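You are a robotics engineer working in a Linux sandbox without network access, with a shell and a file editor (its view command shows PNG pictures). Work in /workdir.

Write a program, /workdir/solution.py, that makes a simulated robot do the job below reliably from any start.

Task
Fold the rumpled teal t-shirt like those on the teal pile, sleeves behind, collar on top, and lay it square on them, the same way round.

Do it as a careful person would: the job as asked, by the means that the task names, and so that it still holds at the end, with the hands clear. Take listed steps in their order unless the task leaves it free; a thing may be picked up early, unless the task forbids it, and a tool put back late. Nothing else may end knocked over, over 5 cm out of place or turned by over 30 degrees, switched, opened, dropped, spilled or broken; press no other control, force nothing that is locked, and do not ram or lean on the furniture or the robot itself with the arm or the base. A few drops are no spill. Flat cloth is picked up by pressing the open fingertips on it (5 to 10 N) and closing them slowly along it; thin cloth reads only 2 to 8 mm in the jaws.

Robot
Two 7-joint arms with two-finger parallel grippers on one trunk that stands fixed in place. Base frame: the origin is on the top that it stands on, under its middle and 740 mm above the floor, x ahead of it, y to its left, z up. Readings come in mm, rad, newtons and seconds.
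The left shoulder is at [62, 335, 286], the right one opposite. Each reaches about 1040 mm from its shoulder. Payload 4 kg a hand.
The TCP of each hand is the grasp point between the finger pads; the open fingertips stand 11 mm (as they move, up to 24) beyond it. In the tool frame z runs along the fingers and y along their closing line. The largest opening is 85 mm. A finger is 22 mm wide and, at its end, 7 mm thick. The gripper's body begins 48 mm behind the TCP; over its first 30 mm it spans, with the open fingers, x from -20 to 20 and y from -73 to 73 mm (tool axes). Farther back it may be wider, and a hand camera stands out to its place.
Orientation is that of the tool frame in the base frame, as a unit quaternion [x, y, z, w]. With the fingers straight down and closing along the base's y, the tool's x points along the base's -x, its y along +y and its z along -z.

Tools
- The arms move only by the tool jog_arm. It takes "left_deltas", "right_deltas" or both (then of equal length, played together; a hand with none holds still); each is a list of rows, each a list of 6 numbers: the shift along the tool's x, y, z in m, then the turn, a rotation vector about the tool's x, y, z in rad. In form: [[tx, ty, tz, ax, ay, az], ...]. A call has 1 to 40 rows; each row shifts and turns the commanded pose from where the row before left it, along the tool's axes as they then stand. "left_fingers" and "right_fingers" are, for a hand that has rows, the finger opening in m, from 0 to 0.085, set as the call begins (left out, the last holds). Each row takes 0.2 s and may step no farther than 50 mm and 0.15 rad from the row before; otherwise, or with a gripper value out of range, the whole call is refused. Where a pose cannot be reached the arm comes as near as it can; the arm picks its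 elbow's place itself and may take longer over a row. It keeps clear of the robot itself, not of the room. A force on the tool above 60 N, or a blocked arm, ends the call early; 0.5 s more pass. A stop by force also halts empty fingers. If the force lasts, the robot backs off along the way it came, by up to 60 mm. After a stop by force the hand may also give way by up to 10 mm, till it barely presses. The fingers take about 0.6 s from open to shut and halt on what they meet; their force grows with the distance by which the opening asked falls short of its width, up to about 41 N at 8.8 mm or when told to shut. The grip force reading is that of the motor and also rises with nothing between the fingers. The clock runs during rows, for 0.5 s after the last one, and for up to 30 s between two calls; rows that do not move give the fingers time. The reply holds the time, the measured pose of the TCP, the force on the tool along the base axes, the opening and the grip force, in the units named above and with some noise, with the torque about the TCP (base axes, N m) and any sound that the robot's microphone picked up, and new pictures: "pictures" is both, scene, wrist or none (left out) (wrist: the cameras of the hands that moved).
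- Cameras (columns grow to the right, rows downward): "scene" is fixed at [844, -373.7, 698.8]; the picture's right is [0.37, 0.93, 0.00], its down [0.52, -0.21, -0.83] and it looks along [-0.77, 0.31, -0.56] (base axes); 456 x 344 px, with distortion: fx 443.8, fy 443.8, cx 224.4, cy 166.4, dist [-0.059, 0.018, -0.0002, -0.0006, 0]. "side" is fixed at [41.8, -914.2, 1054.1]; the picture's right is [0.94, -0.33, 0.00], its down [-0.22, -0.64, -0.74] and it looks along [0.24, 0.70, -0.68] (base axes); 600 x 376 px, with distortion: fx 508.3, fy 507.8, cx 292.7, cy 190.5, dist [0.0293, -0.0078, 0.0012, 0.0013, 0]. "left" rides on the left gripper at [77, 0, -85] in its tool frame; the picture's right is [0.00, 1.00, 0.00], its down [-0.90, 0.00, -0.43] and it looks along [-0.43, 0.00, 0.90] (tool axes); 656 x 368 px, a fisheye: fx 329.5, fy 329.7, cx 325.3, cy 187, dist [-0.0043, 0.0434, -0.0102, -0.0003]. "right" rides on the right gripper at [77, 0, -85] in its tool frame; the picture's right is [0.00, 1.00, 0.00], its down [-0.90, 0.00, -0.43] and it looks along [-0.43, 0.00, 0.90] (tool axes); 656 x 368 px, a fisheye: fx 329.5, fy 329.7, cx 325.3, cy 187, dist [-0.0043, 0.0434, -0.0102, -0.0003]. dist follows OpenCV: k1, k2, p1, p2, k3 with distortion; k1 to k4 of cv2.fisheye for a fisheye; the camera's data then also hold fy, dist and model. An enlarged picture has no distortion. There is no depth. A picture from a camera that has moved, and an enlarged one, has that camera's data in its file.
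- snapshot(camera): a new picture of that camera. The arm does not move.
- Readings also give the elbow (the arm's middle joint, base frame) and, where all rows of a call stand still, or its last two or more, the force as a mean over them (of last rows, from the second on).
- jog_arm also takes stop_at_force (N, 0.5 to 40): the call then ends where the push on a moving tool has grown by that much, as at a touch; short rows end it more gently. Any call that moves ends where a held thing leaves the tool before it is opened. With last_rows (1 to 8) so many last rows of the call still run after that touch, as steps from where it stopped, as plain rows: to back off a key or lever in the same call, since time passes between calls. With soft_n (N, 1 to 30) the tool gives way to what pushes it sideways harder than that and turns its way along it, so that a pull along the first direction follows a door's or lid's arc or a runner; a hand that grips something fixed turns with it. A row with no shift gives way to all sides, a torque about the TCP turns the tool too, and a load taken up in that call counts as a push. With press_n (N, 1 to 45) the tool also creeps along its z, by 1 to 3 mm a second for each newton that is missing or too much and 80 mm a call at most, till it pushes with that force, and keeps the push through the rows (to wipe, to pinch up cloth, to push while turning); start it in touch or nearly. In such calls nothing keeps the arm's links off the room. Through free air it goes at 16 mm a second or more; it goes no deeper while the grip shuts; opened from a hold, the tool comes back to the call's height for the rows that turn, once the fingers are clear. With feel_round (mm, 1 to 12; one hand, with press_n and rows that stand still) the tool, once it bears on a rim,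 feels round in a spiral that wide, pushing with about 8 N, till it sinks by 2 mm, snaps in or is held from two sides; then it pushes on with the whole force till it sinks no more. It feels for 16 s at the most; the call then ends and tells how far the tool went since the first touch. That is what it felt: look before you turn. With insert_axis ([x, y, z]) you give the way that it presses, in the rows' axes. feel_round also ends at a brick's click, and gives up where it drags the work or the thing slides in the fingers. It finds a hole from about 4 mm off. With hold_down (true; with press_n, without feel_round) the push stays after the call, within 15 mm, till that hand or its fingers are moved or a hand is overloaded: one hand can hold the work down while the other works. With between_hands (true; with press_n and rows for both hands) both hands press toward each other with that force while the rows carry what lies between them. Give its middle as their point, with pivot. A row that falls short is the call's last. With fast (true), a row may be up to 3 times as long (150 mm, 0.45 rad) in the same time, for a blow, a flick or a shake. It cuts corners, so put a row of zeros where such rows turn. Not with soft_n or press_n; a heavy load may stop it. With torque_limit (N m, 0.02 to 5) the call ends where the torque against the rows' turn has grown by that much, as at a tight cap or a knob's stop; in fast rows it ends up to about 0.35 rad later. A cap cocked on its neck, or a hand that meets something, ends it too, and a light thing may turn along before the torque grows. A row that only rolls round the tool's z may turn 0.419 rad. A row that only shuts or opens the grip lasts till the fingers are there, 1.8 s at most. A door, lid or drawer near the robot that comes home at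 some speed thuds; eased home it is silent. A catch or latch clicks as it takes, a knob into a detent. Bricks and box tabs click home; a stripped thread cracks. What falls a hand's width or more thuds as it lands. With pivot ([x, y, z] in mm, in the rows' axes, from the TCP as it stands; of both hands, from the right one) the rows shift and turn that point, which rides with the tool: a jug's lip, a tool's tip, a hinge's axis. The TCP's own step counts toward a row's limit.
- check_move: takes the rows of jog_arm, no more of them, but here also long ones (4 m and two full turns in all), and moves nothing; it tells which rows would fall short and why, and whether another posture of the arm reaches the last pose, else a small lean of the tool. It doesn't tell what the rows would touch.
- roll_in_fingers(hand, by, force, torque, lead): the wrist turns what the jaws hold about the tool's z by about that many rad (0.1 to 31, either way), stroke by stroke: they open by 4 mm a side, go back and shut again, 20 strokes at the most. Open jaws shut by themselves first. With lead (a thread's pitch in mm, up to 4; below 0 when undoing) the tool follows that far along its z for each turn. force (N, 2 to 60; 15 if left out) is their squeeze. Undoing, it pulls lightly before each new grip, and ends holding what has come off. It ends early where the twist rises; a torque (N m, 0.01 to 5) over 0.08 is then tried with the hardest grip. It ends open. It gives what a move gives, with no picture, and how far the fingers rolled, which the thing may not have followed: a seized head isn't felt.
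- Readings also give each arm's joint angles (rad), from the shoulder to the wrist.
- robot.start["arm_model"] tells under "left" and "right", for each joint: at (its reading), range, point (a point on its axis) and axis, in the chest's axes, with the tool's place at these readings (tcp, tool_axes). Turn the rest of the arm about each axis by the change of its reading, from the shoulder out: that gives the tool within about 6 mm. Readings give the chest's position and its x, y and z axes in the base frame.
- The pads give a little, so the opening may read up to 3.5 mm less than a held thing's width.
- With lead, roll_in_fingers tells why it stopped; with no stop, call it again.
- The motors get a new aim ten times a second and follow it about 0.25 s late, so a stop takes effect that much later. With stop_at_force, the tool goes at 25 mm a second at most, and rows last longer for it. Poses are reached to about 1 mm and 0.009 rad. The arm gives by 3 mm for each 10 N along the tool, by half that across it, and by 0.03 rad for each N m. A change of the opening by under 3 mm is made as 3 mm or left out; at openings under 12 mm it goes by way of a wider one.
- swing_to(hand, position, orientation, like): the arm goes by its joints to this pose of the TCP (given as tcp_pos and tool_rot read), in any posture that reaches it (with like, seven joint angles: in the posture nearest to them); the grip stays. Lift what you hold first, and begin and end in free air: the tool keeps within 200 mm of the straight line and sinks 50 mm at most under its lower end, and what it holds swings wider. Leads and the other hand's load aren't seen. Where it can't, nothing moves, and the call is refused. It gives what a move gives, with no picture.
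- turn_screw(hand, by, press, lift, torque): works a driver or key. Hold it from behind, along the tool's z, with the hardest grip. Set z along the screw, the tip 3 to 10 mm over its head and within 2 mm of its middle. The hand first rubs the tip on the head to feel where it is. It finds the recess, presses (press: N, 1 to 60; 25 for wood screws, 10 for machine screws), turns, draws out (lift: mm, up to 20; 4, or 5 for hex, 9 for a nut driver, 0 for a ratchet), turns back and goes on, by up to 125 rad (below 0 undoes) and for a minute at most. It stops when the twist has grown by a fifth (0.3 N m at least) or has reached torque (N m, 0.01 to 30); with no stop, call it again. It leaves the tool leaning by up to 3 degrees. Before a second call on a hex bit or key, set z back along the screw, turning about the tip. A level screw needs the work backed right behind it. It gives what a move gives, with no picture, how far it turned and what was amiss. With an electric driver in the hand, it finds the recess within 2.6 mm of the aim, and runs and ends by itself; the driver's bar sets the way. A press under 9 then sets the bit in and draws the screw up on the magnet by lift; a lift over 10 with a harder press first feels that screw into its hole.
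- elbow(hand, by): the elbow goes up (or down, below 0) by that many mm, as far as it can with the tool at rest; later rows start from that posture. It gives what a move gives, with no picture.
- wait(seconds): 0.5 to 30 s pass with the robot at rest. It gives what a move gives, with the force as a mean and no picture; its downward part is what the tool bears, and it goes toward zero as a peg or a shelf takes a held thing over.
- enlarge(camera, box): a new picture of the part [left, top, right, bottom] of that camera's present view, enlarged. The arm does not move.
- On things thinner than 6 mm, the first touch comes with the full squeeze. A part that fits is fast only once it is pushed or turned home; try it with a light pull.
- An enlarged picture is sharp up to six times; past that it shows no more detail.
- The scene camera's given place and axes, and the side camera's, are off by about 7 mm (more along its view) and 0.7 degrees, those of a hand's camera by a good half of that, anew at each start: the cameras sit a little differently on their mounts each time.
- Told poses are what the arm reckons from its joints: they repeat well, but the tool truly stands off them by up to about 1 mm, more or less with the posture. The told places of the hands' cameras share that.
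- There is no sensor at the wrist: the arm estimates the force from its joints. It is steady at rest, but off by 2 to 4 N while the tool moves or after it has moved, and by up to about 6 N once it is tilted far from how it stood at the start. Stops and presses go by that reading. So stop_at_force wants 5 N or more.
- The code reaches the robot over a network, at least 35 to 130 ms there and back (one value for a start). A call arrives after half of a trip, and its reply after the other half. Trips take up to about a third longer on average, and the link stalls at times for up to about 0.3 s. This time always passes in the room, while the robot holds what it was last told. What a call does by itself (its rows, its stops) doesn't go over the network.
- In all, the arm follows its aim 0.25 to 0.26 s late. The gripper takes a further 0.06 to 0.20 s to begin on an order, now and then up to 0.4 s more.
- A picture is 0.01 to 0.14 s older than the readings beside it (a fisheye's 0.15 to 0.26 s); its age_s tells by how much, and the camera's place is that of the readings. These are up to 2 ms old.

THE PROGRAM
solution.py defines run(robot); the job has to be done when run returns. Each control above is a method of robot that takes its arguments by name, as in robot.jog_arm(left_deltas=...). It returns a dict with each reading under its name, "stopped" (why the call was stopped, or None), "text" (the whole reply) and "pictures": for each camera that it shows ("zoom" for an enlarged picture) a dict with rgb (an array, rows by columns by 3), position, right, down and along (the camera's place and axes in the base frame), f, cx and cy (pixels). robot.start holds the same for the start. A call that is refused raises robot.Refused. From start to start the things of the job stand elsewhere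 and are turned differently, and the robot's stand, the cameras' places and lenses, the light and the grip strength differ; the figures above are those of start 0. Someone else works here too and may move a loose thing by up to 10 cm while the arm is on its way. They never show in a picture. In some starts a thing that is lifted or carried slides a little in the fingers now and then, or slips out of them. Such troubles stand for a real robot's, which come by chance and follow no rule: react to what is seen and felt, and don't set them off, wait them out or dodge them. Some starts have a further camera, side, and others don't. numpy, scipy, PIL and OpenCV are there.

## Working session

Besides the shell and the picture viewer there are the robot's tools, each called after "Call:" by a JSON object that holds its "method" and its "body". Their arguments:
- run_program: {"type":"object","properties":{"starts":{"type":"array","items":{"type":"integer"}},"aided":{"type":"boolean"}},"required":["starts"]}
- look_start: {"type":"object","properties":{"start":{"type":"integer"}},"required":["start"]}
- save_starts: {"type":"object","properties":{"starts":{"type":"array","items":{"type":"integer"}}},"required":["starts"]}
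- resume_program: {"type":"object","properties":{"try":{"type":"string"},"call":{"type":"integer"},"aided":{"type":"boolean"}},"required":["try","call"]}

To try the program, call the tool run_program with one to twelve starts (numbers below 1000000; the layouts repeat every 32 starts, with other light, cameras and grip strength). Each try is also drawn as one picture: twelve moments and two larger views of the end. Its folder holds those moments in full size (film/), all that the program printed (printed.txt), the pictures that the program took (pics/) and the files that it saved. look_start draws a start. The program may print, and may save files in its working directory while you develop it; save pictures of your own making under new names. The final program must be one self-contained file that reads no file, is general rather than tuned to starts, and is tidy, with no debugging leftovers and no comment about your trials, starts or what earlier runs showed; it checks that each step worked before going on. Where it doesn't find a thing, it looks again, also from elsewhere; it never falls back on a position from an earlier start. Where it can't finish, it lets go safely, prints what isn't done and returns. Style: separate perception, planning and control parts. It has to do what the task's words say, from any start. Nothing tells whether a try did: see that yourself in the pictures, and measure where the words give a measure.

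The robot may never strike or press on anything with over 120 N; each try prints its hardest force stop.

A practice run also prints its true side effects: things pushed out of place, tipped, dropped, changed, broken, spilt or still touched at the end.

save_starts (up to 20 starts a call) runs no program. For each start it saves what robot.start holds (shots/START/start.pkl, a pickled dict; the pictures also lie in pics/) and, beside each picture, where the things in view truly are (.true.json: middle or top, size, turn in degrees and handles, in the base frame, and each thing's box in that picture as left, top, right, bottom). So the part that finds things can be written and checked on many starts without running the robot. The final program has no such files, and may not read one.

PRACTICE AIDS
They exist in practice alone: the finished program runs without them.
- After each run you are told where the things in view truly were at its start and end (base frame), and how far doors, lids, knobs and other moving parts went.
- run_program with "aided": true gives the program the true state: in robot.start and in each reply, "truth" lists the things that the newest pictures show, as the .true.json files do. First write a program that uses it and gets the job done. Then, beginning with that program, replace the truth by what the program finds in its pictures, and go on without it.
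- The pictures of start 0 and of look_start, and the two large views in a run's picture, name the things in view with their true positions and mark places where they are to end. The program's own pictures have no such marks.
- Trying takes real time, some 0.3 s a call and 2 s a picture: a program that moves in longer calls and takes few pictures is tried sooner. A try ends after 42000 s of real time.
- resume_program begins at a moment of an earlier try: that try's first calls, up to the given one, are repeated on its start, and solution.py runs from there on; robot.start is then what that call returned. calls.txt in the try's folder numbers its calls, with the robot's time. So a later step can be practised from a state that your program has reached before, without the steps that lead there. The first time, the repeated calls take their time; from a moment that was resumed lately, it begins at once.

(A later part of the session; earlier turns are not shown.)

```bash
cd /workdir && cat src/c_plan.py; cat sub.py build.py mk.sh
```

```text
# ----------------------------------------------------------------- planning

FINGERS_DOWN = Rot.from_quat([1, 0, 0, 0])
UPPER_ARM, FOREARM, WRIST_TO_TCP = 421.0, 314.0, 310.0
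# The hand with its cameras as balls in the tool frame: x, y, z, radius.
HAND_BALLS = np.array([[0, 0, 0, 22], [0, 36, -50, 26], [0, -36, -50, 26], [0, 0, -110, 46], [0, 0, -180, 48],
                       [0, 0, -250, 48], [0, 0, -310, 55], [77, 0, -85, 28], [60, 0, -160, 45], [-45, 0, -100, 25]])

Grasp = namedtuple("Grasp", "spot closing opening")


def pose(xy, z, yaw, lean=(0.0, 0.0)):
    """A hand pose: TCP, heading of the camera's side, and lean of the fingers (degrees)."""
    return np.array([xy[0], xy[1], z, yaw, lean[0], lean[1]], float)


def rotation(p):
    lean = Rot.from_rotvec([p[5], -p[4], 0.0], degrees=True)
    return lean * Rot.from_euler("z", p[3], degrees=True) * FINGERS_DOWN


def shifted(p, xy=(0.0, 0.0), z=0.0):
    return p + np.array([xy[0], xy[1], z, 0, 0, 0.0])


def raised(poses, by):
    return {h: shifted(p, z=by) for h, p in poses.items()}


def tip_length(opening):
    """How far the fingertips stand beyond the TCP."""
    return 24.0 - 57.0 * (1.0 - np.sqrt(1.0 - (opening / 114.0 - 0.105) ** 2))


def tip_of(p):
    return p[:3] + rotation(p).apply([0, 0, tip_length(0.0)])


def tip_pose(xy, z, yaw, lean=(0.0, 0.0)):
    """The pose that puts the tips of the shut fingers at that place."""
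    p = pose(xy, z, yaw, lean)
    p[:3] -= rotation(p).apply([0, 0, tip_length(0.0)])
    return p


def pitched_pose(spot, yaw, pitch, opening):
    """The pose that sets both open fingertips on the table, pitched toward the camera's side."""
    side, angle, tip = towards(yaw), np.radians(pitch), tip_length(opening)
    height = tip * np.cos(angle) + 10.0 * abs(np.sin(angle))
    return pose(spot - side * (tip - 8.0) * np.sin(angle), height, yaw, side * pitch)


def astride_pose(spot, inward, yaw, opening, thickness):
    """The pose with the inner pad on a stack at the spot and the outer pad on the table beside it."""
    p = pose(spot, thickness, yaw, inward * np.degrees(np.arcsin(thickness / (opening + 7.0))))
    closing = rotation(p).apply([0, 1, 0])
    p[:3] -= np.sign(closing[:2] @ inward) * closing * opening / 2 + rotation(p).apply([0, 0, tip_length(opening)])
    return p


def lookout(hand, y=150.0):
    return pose((245, SIDE[hand] * y), 550, 0, (17, 0))


def looking_ahead(hand):
    return pose((360, SIDE[hand] * 170), 500, 0, (34, 0))


def over_pile(y):
    return pose((230, y), 480, 0, (15, 0))


def parked(hand):
    return pose((400, SIDE[hand] * 330), 450, 0, (20, 0))


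def abreast(middle, z, span, yaw, turn=0.0, lean=(0.0, 0.0)):
    """Both hands level, a span apart on a line turned from y, their cameras yawed inward."""
    line = span / 2 * perp(towards(turn))
    return {h: pose(np.asarray(middle) + SIDE[h] * line, z, turn - SIDE[h] * yaw, lean) for h in HANDS}


class Reach:
    """Chooses hand poses that the arms can take."""

    def __init__(self, start):
        self.shoulder = {h: np.add(start["chest position"], start["arm_model"][h]["point"][1]) for h in HANDS}
        self.wall = np.inf

    def bearing(self, hand, xy):
        return heading(np.asarray(xy)[:2] - self.shoulder[hand][:2])

    def unwound(self, hand, p):
        """The same pose with its yaw counted from the arm's bearing, and the wrist's turn in it."""
        bearing = self.bearing(hand, p[:3] - rotation(p).apply([0, 0, WRIST_TO_TCP]))
        turn = wrap(p[3] - bearing)
        return pose(p, p[2], bearing + turn, p[4:]), turn

    def strain(self, hand, p):
        """By how many degrees the pose lies outside the arm's comfortable range."""
        along = rotation(p).apply([0, 0, 1])
        wrist = p[:3] - WRIST_TO_TCP * along - self.shoulder[hand]
        span = np.linalg.norm(wrist)
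        reach = np.clip(span, 262.0, 727.0)
        drop = np.arccos((FOREARM ** 2 + reach ** 2 - UPPER_ARM ** 2) / (2 * FOREARM * reach))
        slope = np.arcsin(wrist[2] / span) - drop
        forearm = np.append(unit(wrist[:2]) * np.cos(slope), np.sin(slope))
        bend = np.degrees(np.arccos(np.clip(forearm @ along, -1, 1)))
        return max(bend - 106.0, 0.0) + abs(span - reach) / 3

    def intrusion(self, hand, p):
        """How deep the hand would reach into the trunk, the arms' feet or a wall ahead."""
        centres = p[:3] + rotation(p).apply(HAND_BALLS[:, :3])
        columns = [((0.0, 0.0), 58.0, 130.0), ((-20.0, 0.0), 35.0, 900.0)]
        columns += [(self.shoulder[h][:2], 58.0, 400.0 if h == hand else 700.0) for h in HANDS]
        deepest = max((centres[:, 0] + HAND_BALLS[:, 3]).max() + 15.0 - self.wall, 0.0)
        for middle, radius, top in columns:
            aside = np.linalg.norm(centres[:, :2] - middle, axis=1) - radius
            gap = np.where(centres[:, 2] > top, np.hypot(np.maximum(aside, 0), centres[:, 2] - top), aside)
            deepest = max(deepest, (HAND_BALLS[:, 3] - gap).max())
        return deepest

    def allows(self, hand, p):
        return self.strain(hand, p) < 4 and self.intrusion(hand, p) < 6

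    def eased(self, hand, p):
        """The pose with the least extra lean that keeps the arm off its joint limits."""
        if self.strain(hand, p) == 0:
            return p
        out = np.r_[0, 0, 0, 0, towards(self.bearing(hand, p))]
        options = [p + out * extra for extra in sorted(range(-40, 92, 2), key=abs)]
        return min(options, key=lambda q: self.strain(hand, q))

    def placed(self, hand, xy, z, yaw, lean=(0.0, 0.0)):
        """A pose with the fingertips at that place, leaning as much more as reach and room demand."""
        options = []
        for back in range(0, 41, 2):
            p = self.eased(hand, tip_pose(xy, z, yaw, np.subtract(lean, (back, 0))))
            options.append(tip_pose(xy, z, yaw, p[4:]))
            if self.intrusion(hand, options[-1]) == 0:
                break
        return min(options, key=lambda p: self.intrusion(hand, p))

    def stance(self, hand, grasp, prefer, swivel):
        """The pose for a pinch on the table, its line swivelled and its fingers pitched no more than needed."""
        best, lowest = None, np.inf
        choices = itertools.product(range(-swivel, swivel + 1, 15), range(-48, 49, 6), (90, -90))
        for cost, twist, pitch, flip in sorted((0.6 * abs(t) + 0.5 * abs(p), t, p, f) for t, p, f in choices):
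            if cost >= lowest:
                break
            yaw = heading(grasp.closing) + twist + flip
            p, turn = self.unwound(hand, pitched_pose(grasp.spot, yaw, pitch, grasp.opening))
            cost += 8 * self.strain(hand, p) + 4 * self.intrusion(hand, p)
            cost += 0.05 * abs(p[3] - prefer) + 3 * max(abs(turn) - 140, 0)
            if cost < lowest:
                best, lowest = p, cost
        return best

    def flanking(self, middle, z, span, angle, leans, roll=0.0):
        """Both hands leaning in at the sides of a folded shirt, rolled about the line between them."""
        return {h: self.placed(h, middle + span / 2 * out, z, wrap(angle, 180.0) - SIDE[h] * roll, -leans[h] * out)
                for h, out in sides_of(angle).items()}


def sides_of(angle):
    """The ways out to each hand's side of a thing that lies along that heading."""
    return {h: SIDE[h] * perp(towards(wrap(angle, 180.0))) for h in HANDS}


def pile_leans(pile):
    """The hand from the other side has to lean far to reach the pile."""
    return {pile.hand: 30, OTHER[pile.hand]: 60}


def way_by_tips(table, extra):
    """The (x, z) through which a shirt that hangs from two tips is drawn in, the farther the higher they end."""
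    if table.walled:
        return [(table.edge - 135, 420), (160, 175)]
    rise = 175 + 1.3 * (SHIRT_LENGTH - table.laid_length) + extra
    return [(table.edge + 45, 420), (table.edge + 40, 270), (160, rise)]


def way_by_hem(table):
    """The (x, z, lean) through which the hem is laid down near the robot, and the fingers' way out of it."""
    if table.walled:
        way = [(table.edge - 40, 475, 38), (table.edge - 130, 410, 25)]
    else:
        way = [(table.edge + 60, 476, 0), (table.edge + 50, 266, 0), (table.edge - 130, 176, 0)]
    if table.shallow:
        return way + [(80, 160, -30), (62, 70, -35), (64, 40, -40), (88, 18, -48)], (40, 0, 25)
    return way + [(174, 67, -15), (90, 16, -30)], (-35, 0, 0)


def farthest(points, direction):
    reach = points @ unit(direction)
    ends = points[reach > reach.max() - 3.0]
    return ends[np.linalg.norm(ends - np.median(ends, axis=0), axis=1).argmin()]


def edge_point(patch, inside, out):
    """Where a line from a point inside the cloth leaves it."""
    line = np.asarray(inside) + np.outer(np.arange(0.0, 300.0), out)
    return line[np.argmax(patch.depth(line) < 0)]


def outward_at(patch, end):
    return unit(end - patch.points[np.linalg.norm(patch.points - end, axis=1) < 45].mean(0))


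def edge_grasp(edge, out, bite=22.0, opening=32.0):
    """A pinch across an edge, with the inner pad that far inside it."""
    return Grasp(edge + (opening / 2 - bite) * out, out, opening)


def by_hand(grasps):
    """Gives the grasp farther to the left to the left hand."""
    return dict(zip(HANDS, sorted(grasps, key=lambda grasp: -grasp.spot[1])))


def tip_grasps(patch, table_edge, near):
    """Pinches at the tips of the cloth: first those near a given place, else the thin ones far from its middle."""
    def standing_out(end):
        if near is not None:
            return -np.linalg.norm(end - near)
        around = (np.linalg.norm(patch.points - end, axis=1) < 50).sum() * CELL ** 2
        return np.linalg.norm(end - patch.centre) - around / 25

    ends = sorted((end for end in patch.outline[::2] if end[0] < table_edge - 12), key=standing_out)
    while ends:
        tip, out = ends[-1], outward_at(patch, ends[-1])
        yield Grasp(tip - 16.0 * out, perp(out), 45.0)
        ends = [end for end in ends if np.linalg.norm(end - tip) > 60]


def hem_grasps(patch, corners):
    """Pinches across the hem, just inside its two corners."""
    along, grasps = unit(corners[1] - corners[0]), []
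    for corner, outward in zip(corners, (-along, along)):
        side = edge_point(patch, corner - 40 * outward + 16 * perp(along), outward)
        hem = edge_point(patch, side - 14 * outward, -perp(along))
        grasps.append(edge_grasp(hem + 2 * outward, -perp(along)))
    return grasps


def flap_edges(patch, layout, hand, crease, table_edge):
    """Where sleeve and hem corner still stand out past the crease on that hand's side, by the hand to take them."""
    out, below_collar = SIDE[hand] * layout.across, layout.length - layout.local(patch.outline)[:, 1]
    upper = (below_collar < 190) & (patch.outline[:, 0] < table_edge - 15)
    if not upper.any():
        raise Setback("the shirt no longer lies open")
    standing_out = patch.outline @ out - 2 * np.maximum(below_collar - SLEEVE_BELOW_COLLAR, 0)
    tip = patch.outline[upper][standing_out[upper].argmax()]
    edges = {hand: edge_point(patch, tip - 6 * layout.along - 30 * out, out),
             OTHER[hand]: edge_point(patch, layout.place(SIDE[hand] * 60, 30), out)}
    return {h: edge for h, edge in edges.items() if (edge - layout.origin) @ out > crease + 34}


def recentred(patch, layout, hand):
    """The layout moved across to where the seam on that hand's side now lies."""
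    out = SIDE[hand] * layout.across
    seam = [(edge_point(patch, layout.place(0, along), out) - layout.origin) @ out for along in (50, 130, 210)]
    shift = np.clip(np.median(seam) - layout.width / 2, -20, 20)
    return Layout(layout.origin + shift * out, layout.angle, layout.width, layout.length)


def strip_axis(patch, layout):
    """The middle line, from hem to collar, of a shirt of that layout once its sides are folded in."""
    box = patch.box()
    low, high = (np.mean([edge_point(patch, box.place(0, along + step), way * box.across)
                          for way in (1, -1) for step in (-20, 0, 20)], axis=0) for along in (60, 360))
    hem = edge_point(patch, low, unit(low - high))
    length = min(layout.length + 2 - np.clip(layout.local(hem)[1], -15, 15), SHIRT_LENGTH + 4)
    return Layout(hem, heading(high - low), box.width, length)


def arc(start, end, height):
    """Poses on half an ellipse from start to end."""
    return [shifted(start + (end - start) * (1 - np.cos(a)) / 2, z=height * np.sin(a))
            for a in np.radians(np.arange(20, 181, 20))]


def turn_to_pile(shirt, pile):
    return wrap(pile.angle - shirt.box().angle)


def check_strip(shirt, pile, slack):
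    box = shirt.box()
    if abs(box.width - pile.width + 18) > 24 * slack or 1 - shirt.fill() > 0.15 * slack or box.length < 380:
        raise Setback("its sides are not folded in straight")


def check_packet(shirt, pile, slack):
    box = shirt.box()
    if max(abs(box.width - pile.width + 9), abs(box.length - pile.length - 5)) > 20 * slack:
        raise Setback("it is not folded to the size of those on the pile")
    if 1 - shirt.fill() > 0.19 * slack:
        raise Setback("it is not folded square")
    check_print(shirt, box, pile, slack)


def check_print(shirt, box, pile, slack):
    """The print has to lie in that rectangle as it does on the pile."""
    seen, wanted, leeway = shirt.emblem(), pile.patch.emblem(), slack * np.array([20, 28])
    if seen is None or wanted is None or (np.abs(box.local(seen) - pile.local(wanted)) > leeway).any():
        raise Setback("its front is not on top as on the pile")


def check_stacked(top, pile, slack):
    """Compares the pile's top after stacking with the one before."""
    local = pile.local(top.patch.outline) - (0, pile.length / 2)
    beyond = np.array([local.max(0), -local.min(0)]) - (pile.width / 2, pile.length / 2)
    log('beyond', beyond.ravel(), 'height', top.height, pile.height, 'creases', top.creases, pile.creases, 'emblem', pile.local(top.patch.emblem()) - pile.local(pile.patch.emblem()) if top.patch.emblem() is not None else None)  #D
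    if not top.higher_than(pile):
        raise Setback("it does not lie on the pile")
    if beyond.max() > 15 * slack or beyond.sum(0).max() > 16 * slack:
        raise Setback("it stands out beyond the pile")
    if top.creases > pile.creases + 800 * slack ** 2:
        raise Setback("it does not lie smooth")
    check_print(top.patch, pile, pile, slack)

def sub(f, *pairs):
    f='/workdir/src/'+{'a':'a_base','b':'b_perc','c':'c_plan','d':'d_control','e':'e_job'}[f]+'.py'
    s=open(f).read()
    for a,b in pairs:
        assert s.count(a)==1,(f,a,s.count(a))
        s=s.replace(a,b)
    open(f,'w').write(s)
def between(f,a,b,new):
    f='/workdir/src/'+{'a':'a_base','b':'b_perc','c':'c_plan','d':'d_control','e':'e_job'}[f]+'.py'
    s=open(f).read(); assert s.count(a)==1,(a,s.count(a)); i=s.index(a); j=s.index(b,i) if b else len(s)
    open(f,'w').write(s[:i]+new+s[j:])
import re,ast,sys
parts=[open('src/'+f).read() for f in ('a_base.py','b_perc.py','c_plan.py','d_control.py','e_job.py')]
t='\n\n\n'.join(p.strip('\n') for p in parts)+'\n'
t=''.join(l for l in t.splitlines(True) if not l.rstrip().endswith('#D'))
t=t.replace('DRY or ','')
t=re.sub(r'\n{4,}','\n\n\n',t)
t=re.sub(r'\n{3,}(?= )','\n\n',t)
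open('solution.py','w').write(t)
for i,l in enumerate(t.splitlines(),1):
    if len(l)>120 or re.search(r'\b(DRY|RESUME|peek|random|truth)\b|(?<![.\w])log\(',l): print(i,len(l),l)
tree=ast.parse(t)
names=[n.name for n in ast.walk(tree) if isinstance(n,(ast.FunctionDef,ast.ClassDef))]+re.findall(r'\b[A-Z][A-Z_]{2,}\b',t)
print('once:',sorted({n for n in names if len(re.findall(r'\b'+n+r'\b',t))<2}), len(t.splitlines()),'lines')
#!/bin/bash
cd /workdir; cat src/a_base.py src/b_perc.py src/c_plan.py src/d_control.py "$@" src/z_debug.py > solution.py; python3 -c "import solution"; date
```

```bash
cd /workdir && cat src/a_base.py src/b_perc.py
```

```text
import itertools
from collections import namedtuple

import cv2
import numpy as np
from scipy import ndimage, optimize
from scipy.spatial.transform import Rotation as Rot

HANDS = ("left", "right")
OTHER = {"left": "right", "right": "left"}
SIDE = {"left": 1.0, "right": -1.0}


def unit(v):
    v = np.asarray(v, float)
    return v / max(np.linalg.norm(v), 1e-9)


def perp(v):
    return np.array([-v[1], v[0]], float)


def heading(v):
    return float(np.degrees(np.arctan2(v[1], v[0])))


def towards(degrees):
    return np.array([np.cos(np.radians(degrees)), np.sin(np.radians(degrees))])


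def wrap(degrees, period=360.0):
    return (degrees + period / 2) % period - period / 2


def nearer_hand(y):
    return "left" if y > 0 else "right"


class Setback(Exception):
    """A step did not give the result that the next one needs."""


class OutOfReach(Setback):
    """The fingers did not get to the cloth; it still lies as it did."""


class Miss(Setback):
    """A pinch caught too little; the cloth still lies as it did."""


# --------------------------------------------------------------- perception

CELL = 2.0
MAP_X, MAP_Y = np.arange(-160.0, 660.0, CELL), np.arange(-1000.0, 1000.0, CELL)
MAP_ORIGIN = np.array([MAP_X[0], MAP_Y[0]])
MAP_POINTS = np.stack(np.meshgrid(MAP_X, MAP_Y, indexing="ij"), -1)

FLOOR = -740.0
HEM_WIDTH, SHIRT_LENGTH = 348.0, 482.0
FLAT_HEIGHT, PACKET_HEIGHT = 4.0, 16.0
# Half of the t-shirt's pattern: (across from the middle, along from the hem), in mm.
PATTERN_EDGES = ([(0, 0), (174, 0), (174, 260)], [(158, 434), (70, 473), (56, 482), (0, 471)])
SLEEVE_BELOW_COLLAR = 120.0


def project(picture, points):
    """Pixel places of base-frame points in a hand camera's picture."""
    offset = np.asarray(points, float) - picture["position"]
    x, y, z = (offset @ picture[axis] for axis in ("right", "down", "along"))
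    radius = np.hypot(x, y) + 1e-9
    angle = np.minimum(np.arctan2(radius, z), 1.5)
    scale = angle * np.polyval([*picture["dist"][::-1], 1.0], angle ** 2) / radius
    return np.stack([picture["cx"] + picture["f"] * x * scale, picture["cy"] + picture["fy"] * y * scale], -1)


def camera_axes(picture):
    return np.array([picture["right"], picture["down"], picture["along"]])


def remounted(picture, error):
    """The picture with its camera shifted and turned in the camera's own axes."""
    axes = camera_axes(picture)
    right, down, along = Rot.from_rotvec(error[3:]).as_matrix().T @ axes
    return dict(picture, position=picture["position"] + error[:3] @ axes, right=right, down=down, along=along)


def finger_mask(shape):
    """Where the wide-open fingers hide the view of a hand's camera."""
    mask = np.zeros(shape[:2], np.uint8)
    finger = np.array([[0.225, 0.62], [0.325, 0.62], [0.345, 0.78], [0.29, 1.0], [0.0, 1.0], [0.02, 0.85], [0.13, 0.8]])
    for corners in (finger, finger * [-1, 1] + [0.98, 0]):
        cv2.fillPoly(mask, [np.int32(corners * [shape[1], shape[0]])], 1)
    return mask


def level(points, height):
    return np.dstack([points, np.full(points.shape[:2], height)])


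def view_of(picture, points):
    """The picture's colours at a grid of base-frame points, and where they are valid."""
    pixels = project(picture, points).astype(np.float32)
    rgb = cv2.remap(picture["rgb"], pixels, None, cv2.INTER_LINEAR)
    seen = cv2.remap(1 - finger_mask(picture["rgb"].shape), pixels, None, cv2.INTER_NEAREST)
    return rgb, seen > 0


def top_view(picture, height, points=MAP_POINTS):
    return view_of(picture, level(points, height))


def likeness(pictures, points, feature):
    """How well two pictures agree if what they show lies at that grid of points."""
    (first, seen), (second, seen_too) = (view_of(picture, points) for picture in pictures)
    both = ndimage.binary_erosion(seen & seen_too, iterations=6, border_value=1)
    return np.corrcoef(feature(first)[both], feature(second)[both])[0, 1] if both.sum() > 100 else 0.0


def grain(rgb):
    """The fine texture of a view, free of the light's level."""
    light = np.log(rgb.astype(np.float32).sum(-1) + 30.0)
    return cv2.GaussianBlur(light, (0, 0), 1.2) - cv2.GaussianBlur(light, (0, 0), 5.0)


def grain_matches(first, second, half=18, search=14):
    """Pairs of map places at which two textures show the same patch of bare table."""
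    pairs, margin = [], half + search
    for i in range(margin, first.shape[0] - margin, 24):
        for j in range(margin, first.shape[1] - margin, 24):
            patch, twin = (g[i - half:i + half + 1, j - half:j + half + 1] for g in (first, second))
            if not (0.004 < np.abs(patch).max() < 0.07 and 0.004 < np.abs(twin).max() < 0.07):
                continue
            window = np.clip(second[i - margin:i + margin + 1, j - margin:j + margin + 1], -0.07, 0.07)
            score = cv2.matchTemplate(window, patch, cv2.TM_CCOEFF_NORMED)
            a, b = np.unravel_index(score.argmax(), score.shape)
            if score[a, b] > 0.55 and 0 < a < 2 * search and 0 < b < 2 * search:
                fine = [(s[2] - s[0]) / (4 * s[1] - 2 * s[0] - 2 * s[2] + 1e-9)
                        for s in (score[a - 1:a + 2, b], score[a, b - 1:b + 2])]
                pairs.append((MAP_POINTS[i, j], MAP_POINTS[i, j] + CELL * (np.array([a, b]) - search + fine)))
    return np.array(pairs).reshape(-1, 2, 2)


def calibrate(views, table_edge):
    """Mounting errors of the hand cameras that make all views of the table top agree."""
    textures = [grain(top_view(picture, 0.0)[0]) for _, picture in views]
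    for texture in textures:
        texture[MAP_X > table_edge - 10] = 1.0
    sightings = []
    for a, b in itertools.combinations(range(len(views)), 2):
        pairs = grain_matches(textures[a], textures[b])
        if len(pairs):
            sightings.append([(n, (np.c_[spots, np.zeros(len(spots))] - views[n][1]["position"])
                               @ camera_axes(views[n][1]).T) for n, spots in ((a, pairs[:, 0]), (b, pairs[:, 1]))])
    usual = np.array([4.0, 4.0, 4.0, 0.007, 0.007, 0.007])

    def errors(x):
        return dict(zip(HANDS, x.reshape(2, 6) * usual))

    def misfit(x):
        cameras = [remounted(picture, errors(x)[hand]) for hand, picture in views]

        def landing(n, rays):
            rays, origin = rays @ camera_axes(cameras[n]), cameras[n]["position"]
            return origin[:2] - rays[:, :2] * origin[2] / rays[:, 2:]

        return np.concatenate([x] + [(landing(*one) - landing(*two)).ravel() for one, two in sightings])

    return errors(optimize.least_squares(misfit, np.zeros(12), loss="soft_l1").x)


def find_table_edge(pictures):
    """The x at which the table ends ahead: a drop in brightness that runs across the whole view."""
    edges = []
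    for picture in pictures:
        rgb, seen = top_view(picture, 0.0)
        drop = -ndimage.gaussian_filter(np.log(rgb[..., 0] + 10.0), 2.5, order=(1, 0))
        drop[~ndimage.binary_erosion(seen, iterations=8)] = 0.0
        profile = np.percentile(drop[:, np.abs(MAP_Y) < 380], 40, axis=1)
        if profile.max() > 0.01:
            edges.append(MAP_X[profile.argmax()])
    return float(np.mean(edges)) if edges else None


def shows_wall(pictures, table_edge):
    """Whether two views past the table's edge agree better on a wall there than on the floor below."""
    grid = np.moveaxis(np.mgrid[20:320:4.0, -400:400:4.0], 0, -1)
    wall = np.dstack([np.full(grid.shape[:2], table_edge), grid[..., ::-1]])
    floor = level(2 * grid + (table_edge + 280, 0), FLOOR)
    log('wall', [round(likeness(pictures, wall + (gap, 0, 0), grain), 2) for gap in range(-8, 50, 4)], 'floor', [round(likeness(pictures, floor + (0, 0, z), grain), 2) for z in range(-60, 61, 20)])  #D
    return (max(likeness(pictures, wall + (gap, 0, 0), grain) for gap in range(-8, 50, 4))
            > max(likeness(pictures, floor + (0, 0, error), grain) for error in range(-60, 61, 20)))


def tealness(rgb):
    """About 0.5 on the cloth and below 0 on the table, whatever the brightness."""
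    r, g, b = np.moveaxis(rgb.astype(np.float32), -1, 0)
    cyan = np.minimum(g, 1.15 * b) - 3 * np.maximum(b - 1.35 * g, 0) - 3 * np.maximum(0.68 * g - b, 0)
    return (cyan - r) / (g + r + 20.0)


class Layout:
    """A rectangle on the table, with its origin amid one end and `along` toward the other."""

    def __init__(self, origin, angle, width=0.0, length=0.0):
        self.origin, self.angle, self.width, self.length = np.asarray(origin, float), wrap(angle), width, length
        self.along = towards(angle)
        self.across = perp(self.along)
        self.centre = self.place(0, length / 2)

    def place(self, across, along):
        return self.origin + np.multiply.outer(across, self.across) + np.multiply.outer(along, self.along)

    def local(self, points):
        return (points - self.origin) @ np.array([self.across, self.along]).T

    def run_to(self, x):
        """How far along the middle line that x is reached."""
        return (x - self.origin[0]) / self.along[0]

    def __repr__(self): return '<o %s c %s ang %.1f w %.0f len %.0f>' % (self.origin.round(), self.centre.round(), self.angle, self.width, self.length)  #D


class Patch:
    """One connected piece of teal cloth as seen from above."""

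    def __init__(self, mask, printed):
        self.mask = mask
        self.points = MAP_POINTS[mask]
        self.printed = mask & printed
        self.area = len(self.points) * CELL ** 2
        self.centre = self.points.mean(0)
        contours, _ = cv2.findContours(mask.astype(np.uint8), cv2.RETR_EXTERNAL, cv2.CHAIN_APPROX_NONE)
        rough = max(contours, key=len)[:, 0, ::-1] * CELL + MAP_ORIGIN
        rough = ndimage.gaussian_filter1d(rough, 1.0, axis=0, mode="wrap")
        if cv2.contourArea(np.float32(rough), oriented=True) < 0:
            rough = rough[::-1]
        run = np.r_[0, np.cumsum(np.linalg.norm(np.diff(rough, axis=0), axis=1))]
        self.outline = np.stack([np.interp(np.arange(0, run[-1], CELL), run, c) for c in rough.T], -1)
        inner, outer = ndimage.distance_transform_edt(mask), ndimage.distance_transform_edt(~mask)
        self._depth = CELL * np.where(mask, inner - 0.5, 0.5 - outer)

    def depth(self, points):
        """How far inside the outline the points lie; below 0 outside."""
        cells = (np.atleast_2d(points) - MAP_ORIGIN).T / CELL
        return ndimage.map_coordinates(self._depth, cells, order=1, mode="nearest")

    def shows_print(self):
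        return self.printed.sum() * CELL ** 2 > 1000

    def emblem(self):
        """The middle of the largest white part of the print, or None."""
        if not self.shows_print():
            return None
        labels, _ = ndimage.label(self.printed)
        return MAP_POINTS[labels == np.bincount(labels[self.printed]).argmax()].mean(0)

    def box(self):
        """The smallest rectangle round it, headed toward the print if that shows, else away from the robot."""
        way = heading(self.emblem() - self.centre) if self.shows_print() else 0.0
        axes = Layout((0, 0), way + wrap(cv2.minAreaRect(np.float32(self.outline))[2] - way, 90.0))
        local = axes.local(self.outline)
        low, high = local.min(0) - CELL / 2, local.max(0) + CELL / 2
        return Layout(axes.place((low[0] + high[0]) / 2, low[1]), axes.angle, *(high - low))

    def fill(self):
        """How much of its rectangle it covers."""
        box = self.box()
        return self.area / (box.width * box.length)


def find_patches(pictures, height, zone=True):
    """All pieces of teal cloth in that zone of the map, the largest first."""
    teal, weight, bright = 0.0, 1e-6, 0.0
    for picture in pictures:
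        rgb, seen = top_view(picture, height)
        offset = np.linalg.norm(MAP_POINTS - picture["position"][:2], axis=-1) / (picture["position"][2] - height)
        trust = seen * np.exp(-np.minimum(12.0 * offset ** 2, 9.0))
        teal, weight = teal + trust * tealness(rgb), weight + trust
        bright = bright + trust * (rgb / (np.percentile(picture["rgb"], 80, axis=(0, 1)) + 1.0)).min(-1)
    cloth = ndimage.binary_opening(teal / weight > 0.13) & zone
    labels, count = ndimage.label(ndimage.binary_fill_holes(cloth))
    printed = ~cloth & (bright / weight > 0.55)
    sizes = np.bincount(labels.ravel())
    patches = [Patch(labels == n, printed) for n in range(1, count + 1) if sizes[n] * CELL ** 2 > 8000]
    return sorted(patches, key=lambda patch: -patch.area)


def find_tips(patch, reach=30.0):
    """Convex corners of the outline as (index, turn in degrees), the sharpest first."""
    line, k = patch.outline, int(reach / CELL)
    before, after = line - np.roll(line, k, 0), np.roll(line, -k, 0) - line
    turn = wrap(np.degrees(np.arctan2(after[:, 1], after[:, 0]) - np.arctan2(before[:, 1], before[:, 0])))
    peaks = np.flatnonzero((turn == ndimage.maximum_filter1d(turn, 2 * k + 1, mode="wrap")) & (turn > 35))
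    return sorted(((int(i), turn[i]) for i in peaks), key=lambda tip: -tip[1])


def stretch_of(line, first, last):
    """The part of a closed line from one index on to another."""
    return np.roll(line, -first, 0)[:(last - first) % len(line) + 1]


def find_sleeve(patch):
    """The likeliest tip of a sleeve: the outline's deepest bay is an armpit, and this is its nearer end."""
    def depths(bay):
        return (bay - bay[0]) @ perp(unit(bay[-1] - bay[0]))

    hull = np.sort(cv2.convexHull(np.float32(patch.outline), returnPoints=False).ravel())
    bays = [stretch_of(patch.outline, i, j) for i, j in zip(hull, np.roll(hull, -1))]
    bay = max(bays, key=lambda bay: depths(bay).max())
    return min(bay[0], bay[-1], key=lambda end: np.linalg.norm(end - bay[depths(bay).argmax()]))


def find_hem(patch, near):
    """The hem's two corners, counter-clockwise: a straight edge of its width between square corners."""
    line, best, lowest = patch.outline, None, 1.0
    for (i, _), (j, _) in itertools.permutations(find_tips(patch), 2):
        edge = stretch_of(line, i, j)
        width, along = np.linalg.norm(line[j] - line[i]), unit(line[j] - line[i])
        sides = [unit(line[(n + way * int(90 / CELL)) % len(line)] - line[n]) for n, way in ((i, -1), (j, 1))]
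        slants = [wrap(heading(side) - heading(along) - 90.0) for side in sides]
        flaws = [max(width - HEM_WIDTH, (HEM_WIDTH - 20 - width) / 4, 0) / 20,
                 np.abs((edge - line[i]) @ perp(along)).max() / 40, slants[0] / 45, slants[1] / 45]
        flaw = np.hypot(0.8 * np.linalg.norm(flaws), np.linalg.norm((line[i] + line[j]) / 2 - near) / 250)
        if flaw < lowest:
            best, lowest = (line[i], line[j]), flaw
    return best


class Table:
    """Where the table ends ahead, and the front of the part of it that is worked on."""

    def __init__(self, edge, walled):
        self.edge, self.walled = edge, walled
        self.front = min(edge - 190 if walled else edge, SHIRT_LENGTH)
        self.shallow = edge < SHIRT_LENGTH - 25
        self.laid_length = edge if self.shallow else SHIRT_LENGTH


def fit_pattern(patch, table):
    """The layout, from hem to collar, of a shirt that lies open along x, and its mean misfit."""
    half = np.vstack([np.linspace(a, b, int(np.linalg.norm(np.subtract(a, b)) / 12) + 1, endpoint=False)
                      for edge in PATTERN_EDGES for a, b in zip(edge, edge[1:])])
    marks, length = np.vstack([half, half * [-1, 1]]), table.laid_length

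    def layout(x):
        return Layout(x[:2] - 0.52 * length * towards(x[2]), x[2], HEM_WIDTH + x[3], length + x[4])

    def gaps(x):
        shape = layout(x)
        turned_up = SHIRT_LENGTH - shape.length
        spots = shape.place(marks[:, 0] * shape.width / HEM_WIDTH, np.maximum(marks[:, 1] - turned_up, 0))
        spots[:, 0] = np.minimum(spots[:, 0], table.edge + 16.0)
        return np.r_[patch.depth(spots) * np.where(np.abs(marks[:, 0]) > 170, 1.0, 0.4), 0.3 * x[3:]]

    limit = np.array([np.inf, np.inf, 40.0, 40.0, 60.0])
    fits = [optimize.least_squares(gaps, np.r_[patch.centre, angle, 0, 0], loss="soft_l1", f_scale=4.0,
                                   bounds=(-limit, limit), max_nfev=40) for angle in (-8, 0, 8)]
    best = min(fits, key=lambda fit: fit.cost)
    return layout(best.x), np.abs(best.fun[:-2]).mean()


def find_pile(picture, height=50.0):
    """The teal cloth beside the working place, or None."""
    side = np.sign(picture["position"][1])
    piles = [patch for patch in find_patches([picture], height) if side * patch.centre[1] > 370]
    return piles[0] if piles else None


def print_height(pictures, centre):
    """The height at which two views of the print round that place agree best."""
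    points = MAP_POINTS[np.abs(MAP_X - centre[0]) < 60][:, np.abs(MAP_Y - centre[1]) < 75]
    return max(np.arange(0.0, 200.0), key=lambda z: likeness(pictures, level(points, z), lambda rgb: rgb[..., 0]))


def crease_area(picture, patch, height):
    """The area of sharp shadows on a folded shirt, away from its outline, its collar and its print."""
    rgb, _ = top_view(picture, height)
    near_print = ndimage.binary_dilation(ndimage.binary_closing(patch.printed, iterations=12), iterations=5)
    near_collar = patch.box().local(MAP_POINTS)[..., 1] < 60
    plain = ndimage.binary_erosion(patch.mask & (tealness(rgb) > 0.2), iterations=7) & ~near_print & ~near_collar
    slope = ndimage.gaussian_gradient_magnitude(np.log(rgb[..., 1:].sum(-1) + 10.0), 1.0)
    return np.count_nonzero(plain & (slope > 0.05)) * CELL ** 2


class Pile(Layout):
    """The rectangle of a pile from collar to fold, with the height, outline and creases of its top."""

    def __init__(self, patch, height, creases):
        box = patch.box()
        super().__init__(box.origin, box.angle, box.width, box.length)
        self.patch, self.height, self.creases = patch, height, creases
        self.hand = nearer_hand(self.centre[1])

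    def higher_than(self, other):
        """Whether it holds one more shirt."""
        return self.height > other.height + 14
```

```bash
cd /workdir && cat src/d_control.py src/z_debug.py; cat st2.sh fin.py
```

```text
# ------------------------------------------------------------------ control

QUICK = dict(fast=True, step=90.0)
PINCH_FORCE = 7.0
EMPTY_JAWS, ONE_HALF, BOTH_HALVES = 0.3, 1.8, 5.6


class Arms:
    """Moves both hands through poses given in the base frame."""

    def __init__(self, robot, reach):
        self.robot, self.reach = robot, reach
        self.state = dict(robot.start)
        self.aim = {h: self.measured(h) for h in HANDS}
        self.opening = {h: self.width(h) for h in HANDS}

    def measured(self, hand):
        position = np.array(self.state[hand + "_tcp_pos"], float)
        turn = Rot.from_quat(self.state[hand + "_tool_rot"])
        along = turn.apply([0, 0, 1])
        lean = unit(along[:2]) * np.degrees(np.arccos(np.clip(-along[2], -1, 1)))
        upright = Rot.from_rotvec([lean[1], -lean[0], 0.0], degrees=True).inv() * turn
        return self.reach.unwound(hand, pose(position, position[2], heading(upright.apply([1, 0, 0])), lean))[0]

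    def width(self, hand):
        return self.state[hand + "_grip_width"]

    def poses(self, hands=HANDS):
        return {h: self.aim[h] for h in hands}

    def span(self):
        """The middle between both hands' fingertips, and their distance."""
        left, right = (tip_of(self.aim[h])[:2] for h in HANDS)
        return (left + right) / 2, np.linalg.norm(left - right)

    def move(self, *stops, step=48.0, fingers=None, settle=0, **options):
        """Goes through the stops, each a dict of poses by hand, all hands in step; tells whether it arrived."""
        turn = 0.3 if options.get("fast") else 0.135
        paths = {h: [self.aim[h]] for h in HANDS if any(h in stop for stop in stops)}
        for stop in stops:
            legs = {h: (path[-1], self.reach.eased(h, stop[h]) if h in stop else path[-1]) for h, path in paths.items()}
            rows = 1
            for a, b in legs.values():
                angle = np.radians(np.linalg.norm((b - a)[3:])) * 1.05
                rows = max(rows, int(np.ceil(max(np.linalg.norm((b - a)[:3]) / step, angle / turn))))
            while any(self._widest_turn(a, b, rows) > turn * 1.08 for a, b in legs.values()):
                rows += 1
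            for h, (a, b) in legs.items():
                paths[h] += list(np.linspace(a, b, rows + 1)[1:])
        return self._play({h: path[1:] + path[-1:] * settle for h, path in paths.items()}, fingers, options)

    def stay(self, hands, fingers, rows=1, **options):
        return self._play({h: [self.aim[h]] * rows for h in hands}, fingers, options)

    @staticmethod
    def _widest_turn(a, b, rows):
        turns = [rotation(p) for p in np.linspace(a, b, rows + 1)]
        return max((p.inv() * q).magnitude() for p, q in zip(turns, turns[1:]))

    def _play(self, paths, fingers, options):
        if DRY: paths = {h: [shifted(p, z=max(0, 135 * np.clip((520 - p[1]) / 250, 0, 1) - p[2])) for p in path] for h, path in paths.items()}; options = {k: v for k, v in options.items() if k == 'fast'}  #D
        for first in range(0, max(map(len, paths.values()), default=0), 40):
            call = dict(options)
            for hand, path in paths.items():
                call[hand + "_deltas"] = [self._row(hand, p) for p in path[first:first + 40]]
                if fingers is not None:
                    call[hand + "_fingers"], self.opening[hand] = fingers / 1000.0, fingers
            try:
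                self.state.update(self.robot.jog_arm(**call))
            except self.robot.Refused:
                self.state["stopped"] = "refused"
            if not all([self._arrived(hand, "press_n" in options) for hand in paths]):
                return False
        return True

    def _row(self, hand, p):
        back, shift = rotation(self.aim[hand]).inv(), p[:3] - self.aim[hand][:3]
        self.aim[hand] = p
        return np.r_[back.apply(shift) / 1000.0, (back * rotation(p)).as_rotvec()].tolist()

    def _arrived(self, hand, pressing):
        now, stopped = self.measured(hand), self.state["stopped"]
        off = np.linalg.norm(now[:3] - self.aim[hand][:3])
        askew = (rotation(now).inv() * rotation(self.aim[hand])).magnitude()
        if pressing or stopped or off > 8.0 or askew > 0.06 or f"{hand} hand out of reach" in self.state["text"]:
            self.aim[hand] = now
        return not stopped and (pressing or off < 25.0)

    def swing(self, hand, p, roll=0.0):
        """Takes the arm to the pose with its elbow up, or turned outward by a roll below 0."""
        p = self.reach.eased(hand, p)
        plain = np.radians([roll - SIDE[hand] * self.reach.bearing(hand, p), 12, roll, 86, 0, 80, 0]).tolist()
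        try:
            self.state.update(self.robot.swing_to(hand=hand, position=p[:3].tolist(), like=plain,
                                                  orientation=rotation(p).as_quat().tolist()))
        except self.robot.Refused:
            log('REFUSED swing')  #D
            self.move({hand: p})
        self.aim[hand] = self.measured(hand)

    def get_ready(self, swing=False):
        """Brings both arms forward with their elbows up."""
        ready = {h: pose((440, SIDE[h] * 200), 320, 0) for h in HANDS}
        swing = swing or not self.move(ready, **QUICK)
        for hand in HANDS:
            if swing or abs(np.degrees(self.state[hand + "_joint angles"][2])) > 22:
                self.swing(hand, ready[hand])


class Eyes:
    """Takes pictures with the hand cameras and keeps what is known of the table."""

    def __init__(self, robot, arms):
        self.robot, self.arms = robot, arms
        self.mount = {h: np.zeros(6) for h in HANDS}
        self.table = self.pile = None

    def pictures_from(self, poses):
        if not self.arms.move(poses, fingers=85, settle=2, **QUICK):
            for hand, p in poses.items():
                self.arms.swing(hand, p)
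        return [remounted(self.robot.snapshot(camera=h)["pictures"][h], self.mount[h]) for h in poses]

    def survey(self):
        """Learns where the table ends, how the cameras sit and where the pile lies."""
        edge = self.sight_edge()
        ahead = self.pictures_from({h: looking_ahead(h) for h in HANDS})
        rounds = [{"left": over_pile(600), "right": pose((330, -150), 300, 120)},
                  {"left": pose((280, 560), 330, 100, (0, 10)), "right": pose((300, -130), 450, -80, (0, -10))},
                  {"left": pose((330, 250), 300, -120), "right": pose((330, -250), 280, 0)},
                  {h: lookout(h) for h in HANDS}]
        self.mount = calibrate([view for poses in rounds for view in zip(poses, self.pictures_from(poses))], edge)
        ahead = [remounted(picture, self.mount[h]) for h, picture in zip(HANDS, ahead)]
        edge = find_table_edge(ahead) or edge
        self.table = Table(edge, shows_wall(ahead, edge))
        if self.table.walled:
            self.arms.reach.wall = edge
        log('edge', edge, self.table.walled, 'mount', {h: (m * [1, 1, 1, 1000, 1000, 1000]).round(1).tolist() for h, m in self.mount.items()})  #D
        self.pile = self.view_pile()

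    def sight_edge(self):
        """Finds the table's edge with the arms straight ahead, so that the elbows need no room behind."""
        for hand in sorted(HANDS, key=lambda h: -SIDE[h] * self.arms.aim[h][1]):
            self.arms.swing(hand, parked(hand))
        for shift in (0, 60):
            edge = find_table_edge(self.pictures_from({h: shifted(parked(h), (shift, 0), shift) for h in HANDS}))
            log('sight', edge)  #D
            if edge is not None:
                return edge
        raise Setback("no table edge was found to run across in front of the robot")

    def above(self, y):
        return self.pictures_from({nearer_hand(y): over_pile(y)})[0]

    def view_pile(self, height=None):
        """The pile as it now is; unless its height is known, a second view from aside gives it."""
        places = (600, -600, 760, -760) if self.pile is None else self.pile.centre[1] + np.array([0, -100, 100])
        for y in places:
            rough = find_pile(self.above(y))
            if rough is None:
                continue
            above = self.above(rough.centre[1])
            if height is None:
                aside = self.above(rough.centre[1] + np.sign(y) * (130 if abs(rough.centre[1]) < 570 else -130))
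                height = print_height((aside, above), rough.centre + 30 * (self.pile or rough.box()).along)
            patch = find_pile(above, height) or rough
            if self.pile is None: log('pile (array([%.1f, %.1f])' % tuple(patch.box().centre), patch.box(), height)  #D
            return Pile(patch, height, crease_area(above, patch, height))
        raise Setback("the teal pile was not found")

    def look(self, height=FLAT_HEIGHT):
        """The shirt on the table beside the pile."""
        aside = SIDE[self.pile.hand] * MAP_Y
        zone = (-660 < aside) & (aside < abs(self.pile.centre[1]) - self.pile.width / 2 - 25)
        for y in (150, 450):
            patches = find_patches(self.pictures_from({h: lookout(h, y) for h in HANDS}), height, zone)
            if patches and patches[0].points[:, 0].min() < self.table.edge - 40:
                return patches[0]
        raise Setback("it is not to be seen on the table")


class Fingers:
    """Pinches, carries and lets go of cloth, minding what the jaws read."""

    def __init__(self, arms):
        self.arms, self.misses = arms, 0

    def holding(self):
        return [h for h in HANDS if self.arms.opening[h] == 0 and self.arms.width(h) > EMPTY_JAWS]

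    def pinch(self, grasps, prefer=None, swivel=90):
        arms = self.arms
        opening = max(grasp.opening for grasp in grasps.values()) + 10 * self.misses
        self._press_on({h: arms.reach.stance(h, grasp._replace(opening=opening), (prefer or {}).get(h, arms.aim[h][3]),
                                             swivel) for h, grasp in grasps.items()}, opening)
        arms.stay(grasps, 0, press_n=PINCH_FORCE)
        self._confirm(grasps, EMPTY_JAWS)

    def pinch_edges(self, shirt, inside, outward, yaw, bite, thickness, least):
        """Pinches all plies at the edge outward of a point: the inner pad stays put, the outer one sweeps the table."""
        arms, bite, thickness = self.arms, bite + 5 * self.misses, thickness + self.misses
        spots = {h: edge_point(shirt, inside, out) - bite * out for h, out in outward.items()}

        def astride(opening):
            return {h: astride_pose(spots[h], -out, yaw, opening, thickness) for h, out in outward.items()}

        self._press_on(astride(bite + 10), bite + 10)
        for opening in (*range(bite - 6, 27, -16), 22):
            arms.move(astride(opening), fingers=opening, settle=1, press_n=PINCH_FORCE)
        arms.move(astride(12), fingers=0, settle=2, press_n=PINCH_FORCE)
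        self._confirm(outward, least)

    def pinch_sides(self, shirt, middle, angle, *grip):
        self.pinch_edges(shirt, middle, sides_of(angle), wrap(angle, 180.0), *grip)

    def pinch_top(self, hand, spot, height):
        """Feels down to cloth that lies at about that height and pinches its top."""
        arms = self.arms
        arms.move({hand: pose(spot, height + 160, 0)}, {hand: pose(spot, height + 60, 0)}, fingers=50)
        arms.move({hand: pose(spot, height - 30, 0)}, step=10, stop_at_force=6.0)
        arms.stay([hand], 50, 3, press_n=PINCH_FORCE)
        arms.stay([hand], 0, press_n=PINCH_FORCE)
        self._confirm([hand], EMPTY_JAWS)

    def _press_on(self, down, opening):
        arms = self.arms
        log('pinch', down)  #D
        if not (all(arms.reach.allows(h, p) for h, p in down.items())
                and arms.move(raised(down, 90), fingers=opening, **QUICK)
                and arms.move(raised(down, 20), raised(down, 5))):
            raise OutOfReach("the cloth lies out of reach")
        arms.stay(down, opening, 3, press_n=PINCH_FORCE)

    def _confirm(self, hands, least):
        if DRY or all(self.arms.width(h) > least for h in hands):
            self.misses = 0
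            return
        self.let_go(hands)
        self.misses = (self.misses + 1) % 3
        log('MISS', self.misses)  #D
        raise (Miss if self.misses else Setback)("the cloth could not be pinched")

    def carry(self, *stops, **options):
        holding = self.holding()
        arrived = self.arms.move(*stops, **options)
        if self.holding() != holding:
            raise Setback("the cloth slipped out of the fingers")
        if not arrived and "stop_at_force" not in options:
            raise Setback("the cloth could not be carried to its place")

    def let_go(self, hands, opening=45, slide=None, rise=100):
        """Opens, slides out from under the cloth by a shift for each hand, and rises."""
        arms = self.arms
        arms.stay(hands, opening)
        clear = {h: shifted(p, slide[h], slide[h][2]) if slide else p for h, p in arms.poses(hands).items()}
        arms.move(clear, raised(clear, rise))




# ---- development wrapper
import time as _time, pickle as _pickle
_T0 = _time.time()
np.set_printoptions(precision=1, suppress=True, linewidth=200)
def log(*a):
    with open('log.txt', 'a') as f: f.write('[%4.0f] ' % (_time.time() - _T0) + ' '.join(str(x) for x in a) + '\n')
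class _Spy:
    def __init__(s, r):
        s._r = r; s.start = r.start; s.Refused = r.Refused; s.n = 0; s.truth = None; s._truth(r.start)
        if 'arm_model' not in s.start or 'left_tcp_pos' not in s.start:
            s.start = dict(s.wait(seconds=0.5)); s.start['arm_model'] = {h: {'point': [0, [62.5, SIDE[h] * 334.8, 0]]} for h in HANDS}
    def _truth(s, rep):
        for t in rep.get('truth') or []:
            if t['name'] == 'teal t-shirt':
                s.truth = t; I = lambda v: np.array(v).astype(int).tolist()
                log('      TRUE', I(t['own_corners']), 'neck', I(t['neck']), 'open', t['lies_open'], 'top', t['top_z'], {k: v for k, v in t.items() if k not in ('name', 'centre', 'corners', 'own_corners', 'neck', 'lies_open', 'top_z')} or '')
    cam = None
    def peek(s, at, half=210):
        if s.cam is None: s.cam = s._r.snapshot(camera='scene')['pictures']['scene']; s.n += 1
        p = s.cam; o = np.array(at) - p['position']; z = o @ p['along']; u = p['cx'] + p['f'] * (o @ p['right']) / z; v = p['cy'] + p['f'] * (o @ p['down']) / z; r = half * p['f'] / z
        H, W = p['rgb'].shape[:2]; box = [int(np.clip(a, 0, b)) for a, b in zip((u - r, v - .85 * r, u + r, v + .85 * r), (W, H, W, H))]
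        if box[2] - box[0] > 30 and box[3] - box[1] > 30:
            rep = s._r.enlarge(camera='scene', box=box); s.n += 1; s._truth(rep)
            cv2.imwrite('peek%03d.jpg' % s.n, rep['pictures']['zoom']['rgb'][..., ::-1])
    def __getattr__(s, name):
        f = getattr(s._r, name)
        def call(**kw):
            rep = f(**kw); s.n += 1
            I = lambda v: np.round(v).astype(int).tolist()
            hs = [h for h in HANDS if h + '_tcp_pos' in rep and (h + '_deltas' in kw or name != 'jog_arm')]
            if hs: log(f'  #{s.n} {name} t={rep["time_s"]:.1f}', *[f"| {h[0]} {I(rep[h+'_tcp_pos'])} F{I(rep[h+'_ft_force'])} w{rep[h+'_grip_width']} q{I(np.degrees(rep[h+'_joint angles']))} e{I(rep[h+'_elbow'])}".replace(', ', ',') for h in hs], rep['stopped'] or '')
            for l in rep['text'].split('\n'):
                if hs and not l.startswith(('time_s', 'left_', 'right_', 'chest', 'left joints', 'right joints', 'stops so far', 'hardest press', 'stopped in')): log('      NOTE', l)
            if rep.get('pictures'):
                _pickle.dump(dict(pictures=rep['pictures'], truth=rep.get('truth')), open('c%03d.pkl' % s.n, 'wb')); 
                if not (name == 'snapshot' and s.lastname == 'snapshot'): s._truth(rep)
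            s.lastname = name
            return rep
        return call
    lastname = ''
_run = run
def run(robot):
    _run(_Spy(robot))

RESUME = False
./st.sh $1 | sed -E 's/off \[[^]]*\]//g; s/height [0-9. ]*//g; s/CLEAR <[^>]*>/CL/g; s/  +/ /g'
#!/usr/bin/env python3
"""fin.py RUN cols mm: every final view, with the pile's real outline box"""
import sys,cv2
from data import *
from mont import mont
mm=float(sys.argv[3]); ims=[];lab=[]
for name,ps,t,T in tagged(sys.argv[1],'FINAL',True):
    ox,oy=pile_xy(name.split(':')[0]); x0,y0=ox-150,-150
    pts=np.stack(np.meshgrid(np.arange(x0,x0+299.9,mm),np.arange(y0,150,mm)+oy,indexing='ij'),-1)
    im=np.uint8(255*(S.top_view(ps[0],80,pts)[0][...,::-1]/255.)**.8).copy()
    cv2.rectangle(im,(int((-102-y0)/mm),int(35/mm)),(int((103-y0)/mm),int(265/mm)),(255,255,255),1)
    if t:
        for k,c in enumerate(t['own_corners']+[t['neck']]): cv2.circle(im,(int((c[1]-y0-oy)/mm),int((c[0]-x0)/mm)),3,[(0,0,255),(0,0,255),(0,255,255),(0,255,255),(255,0,255)][k],1)
    ims.append(im); lab.append(name[4:])
cv2.imwrite('v/a.jpg',mont(ims,int(sys.argv[2]),None,lab))
```

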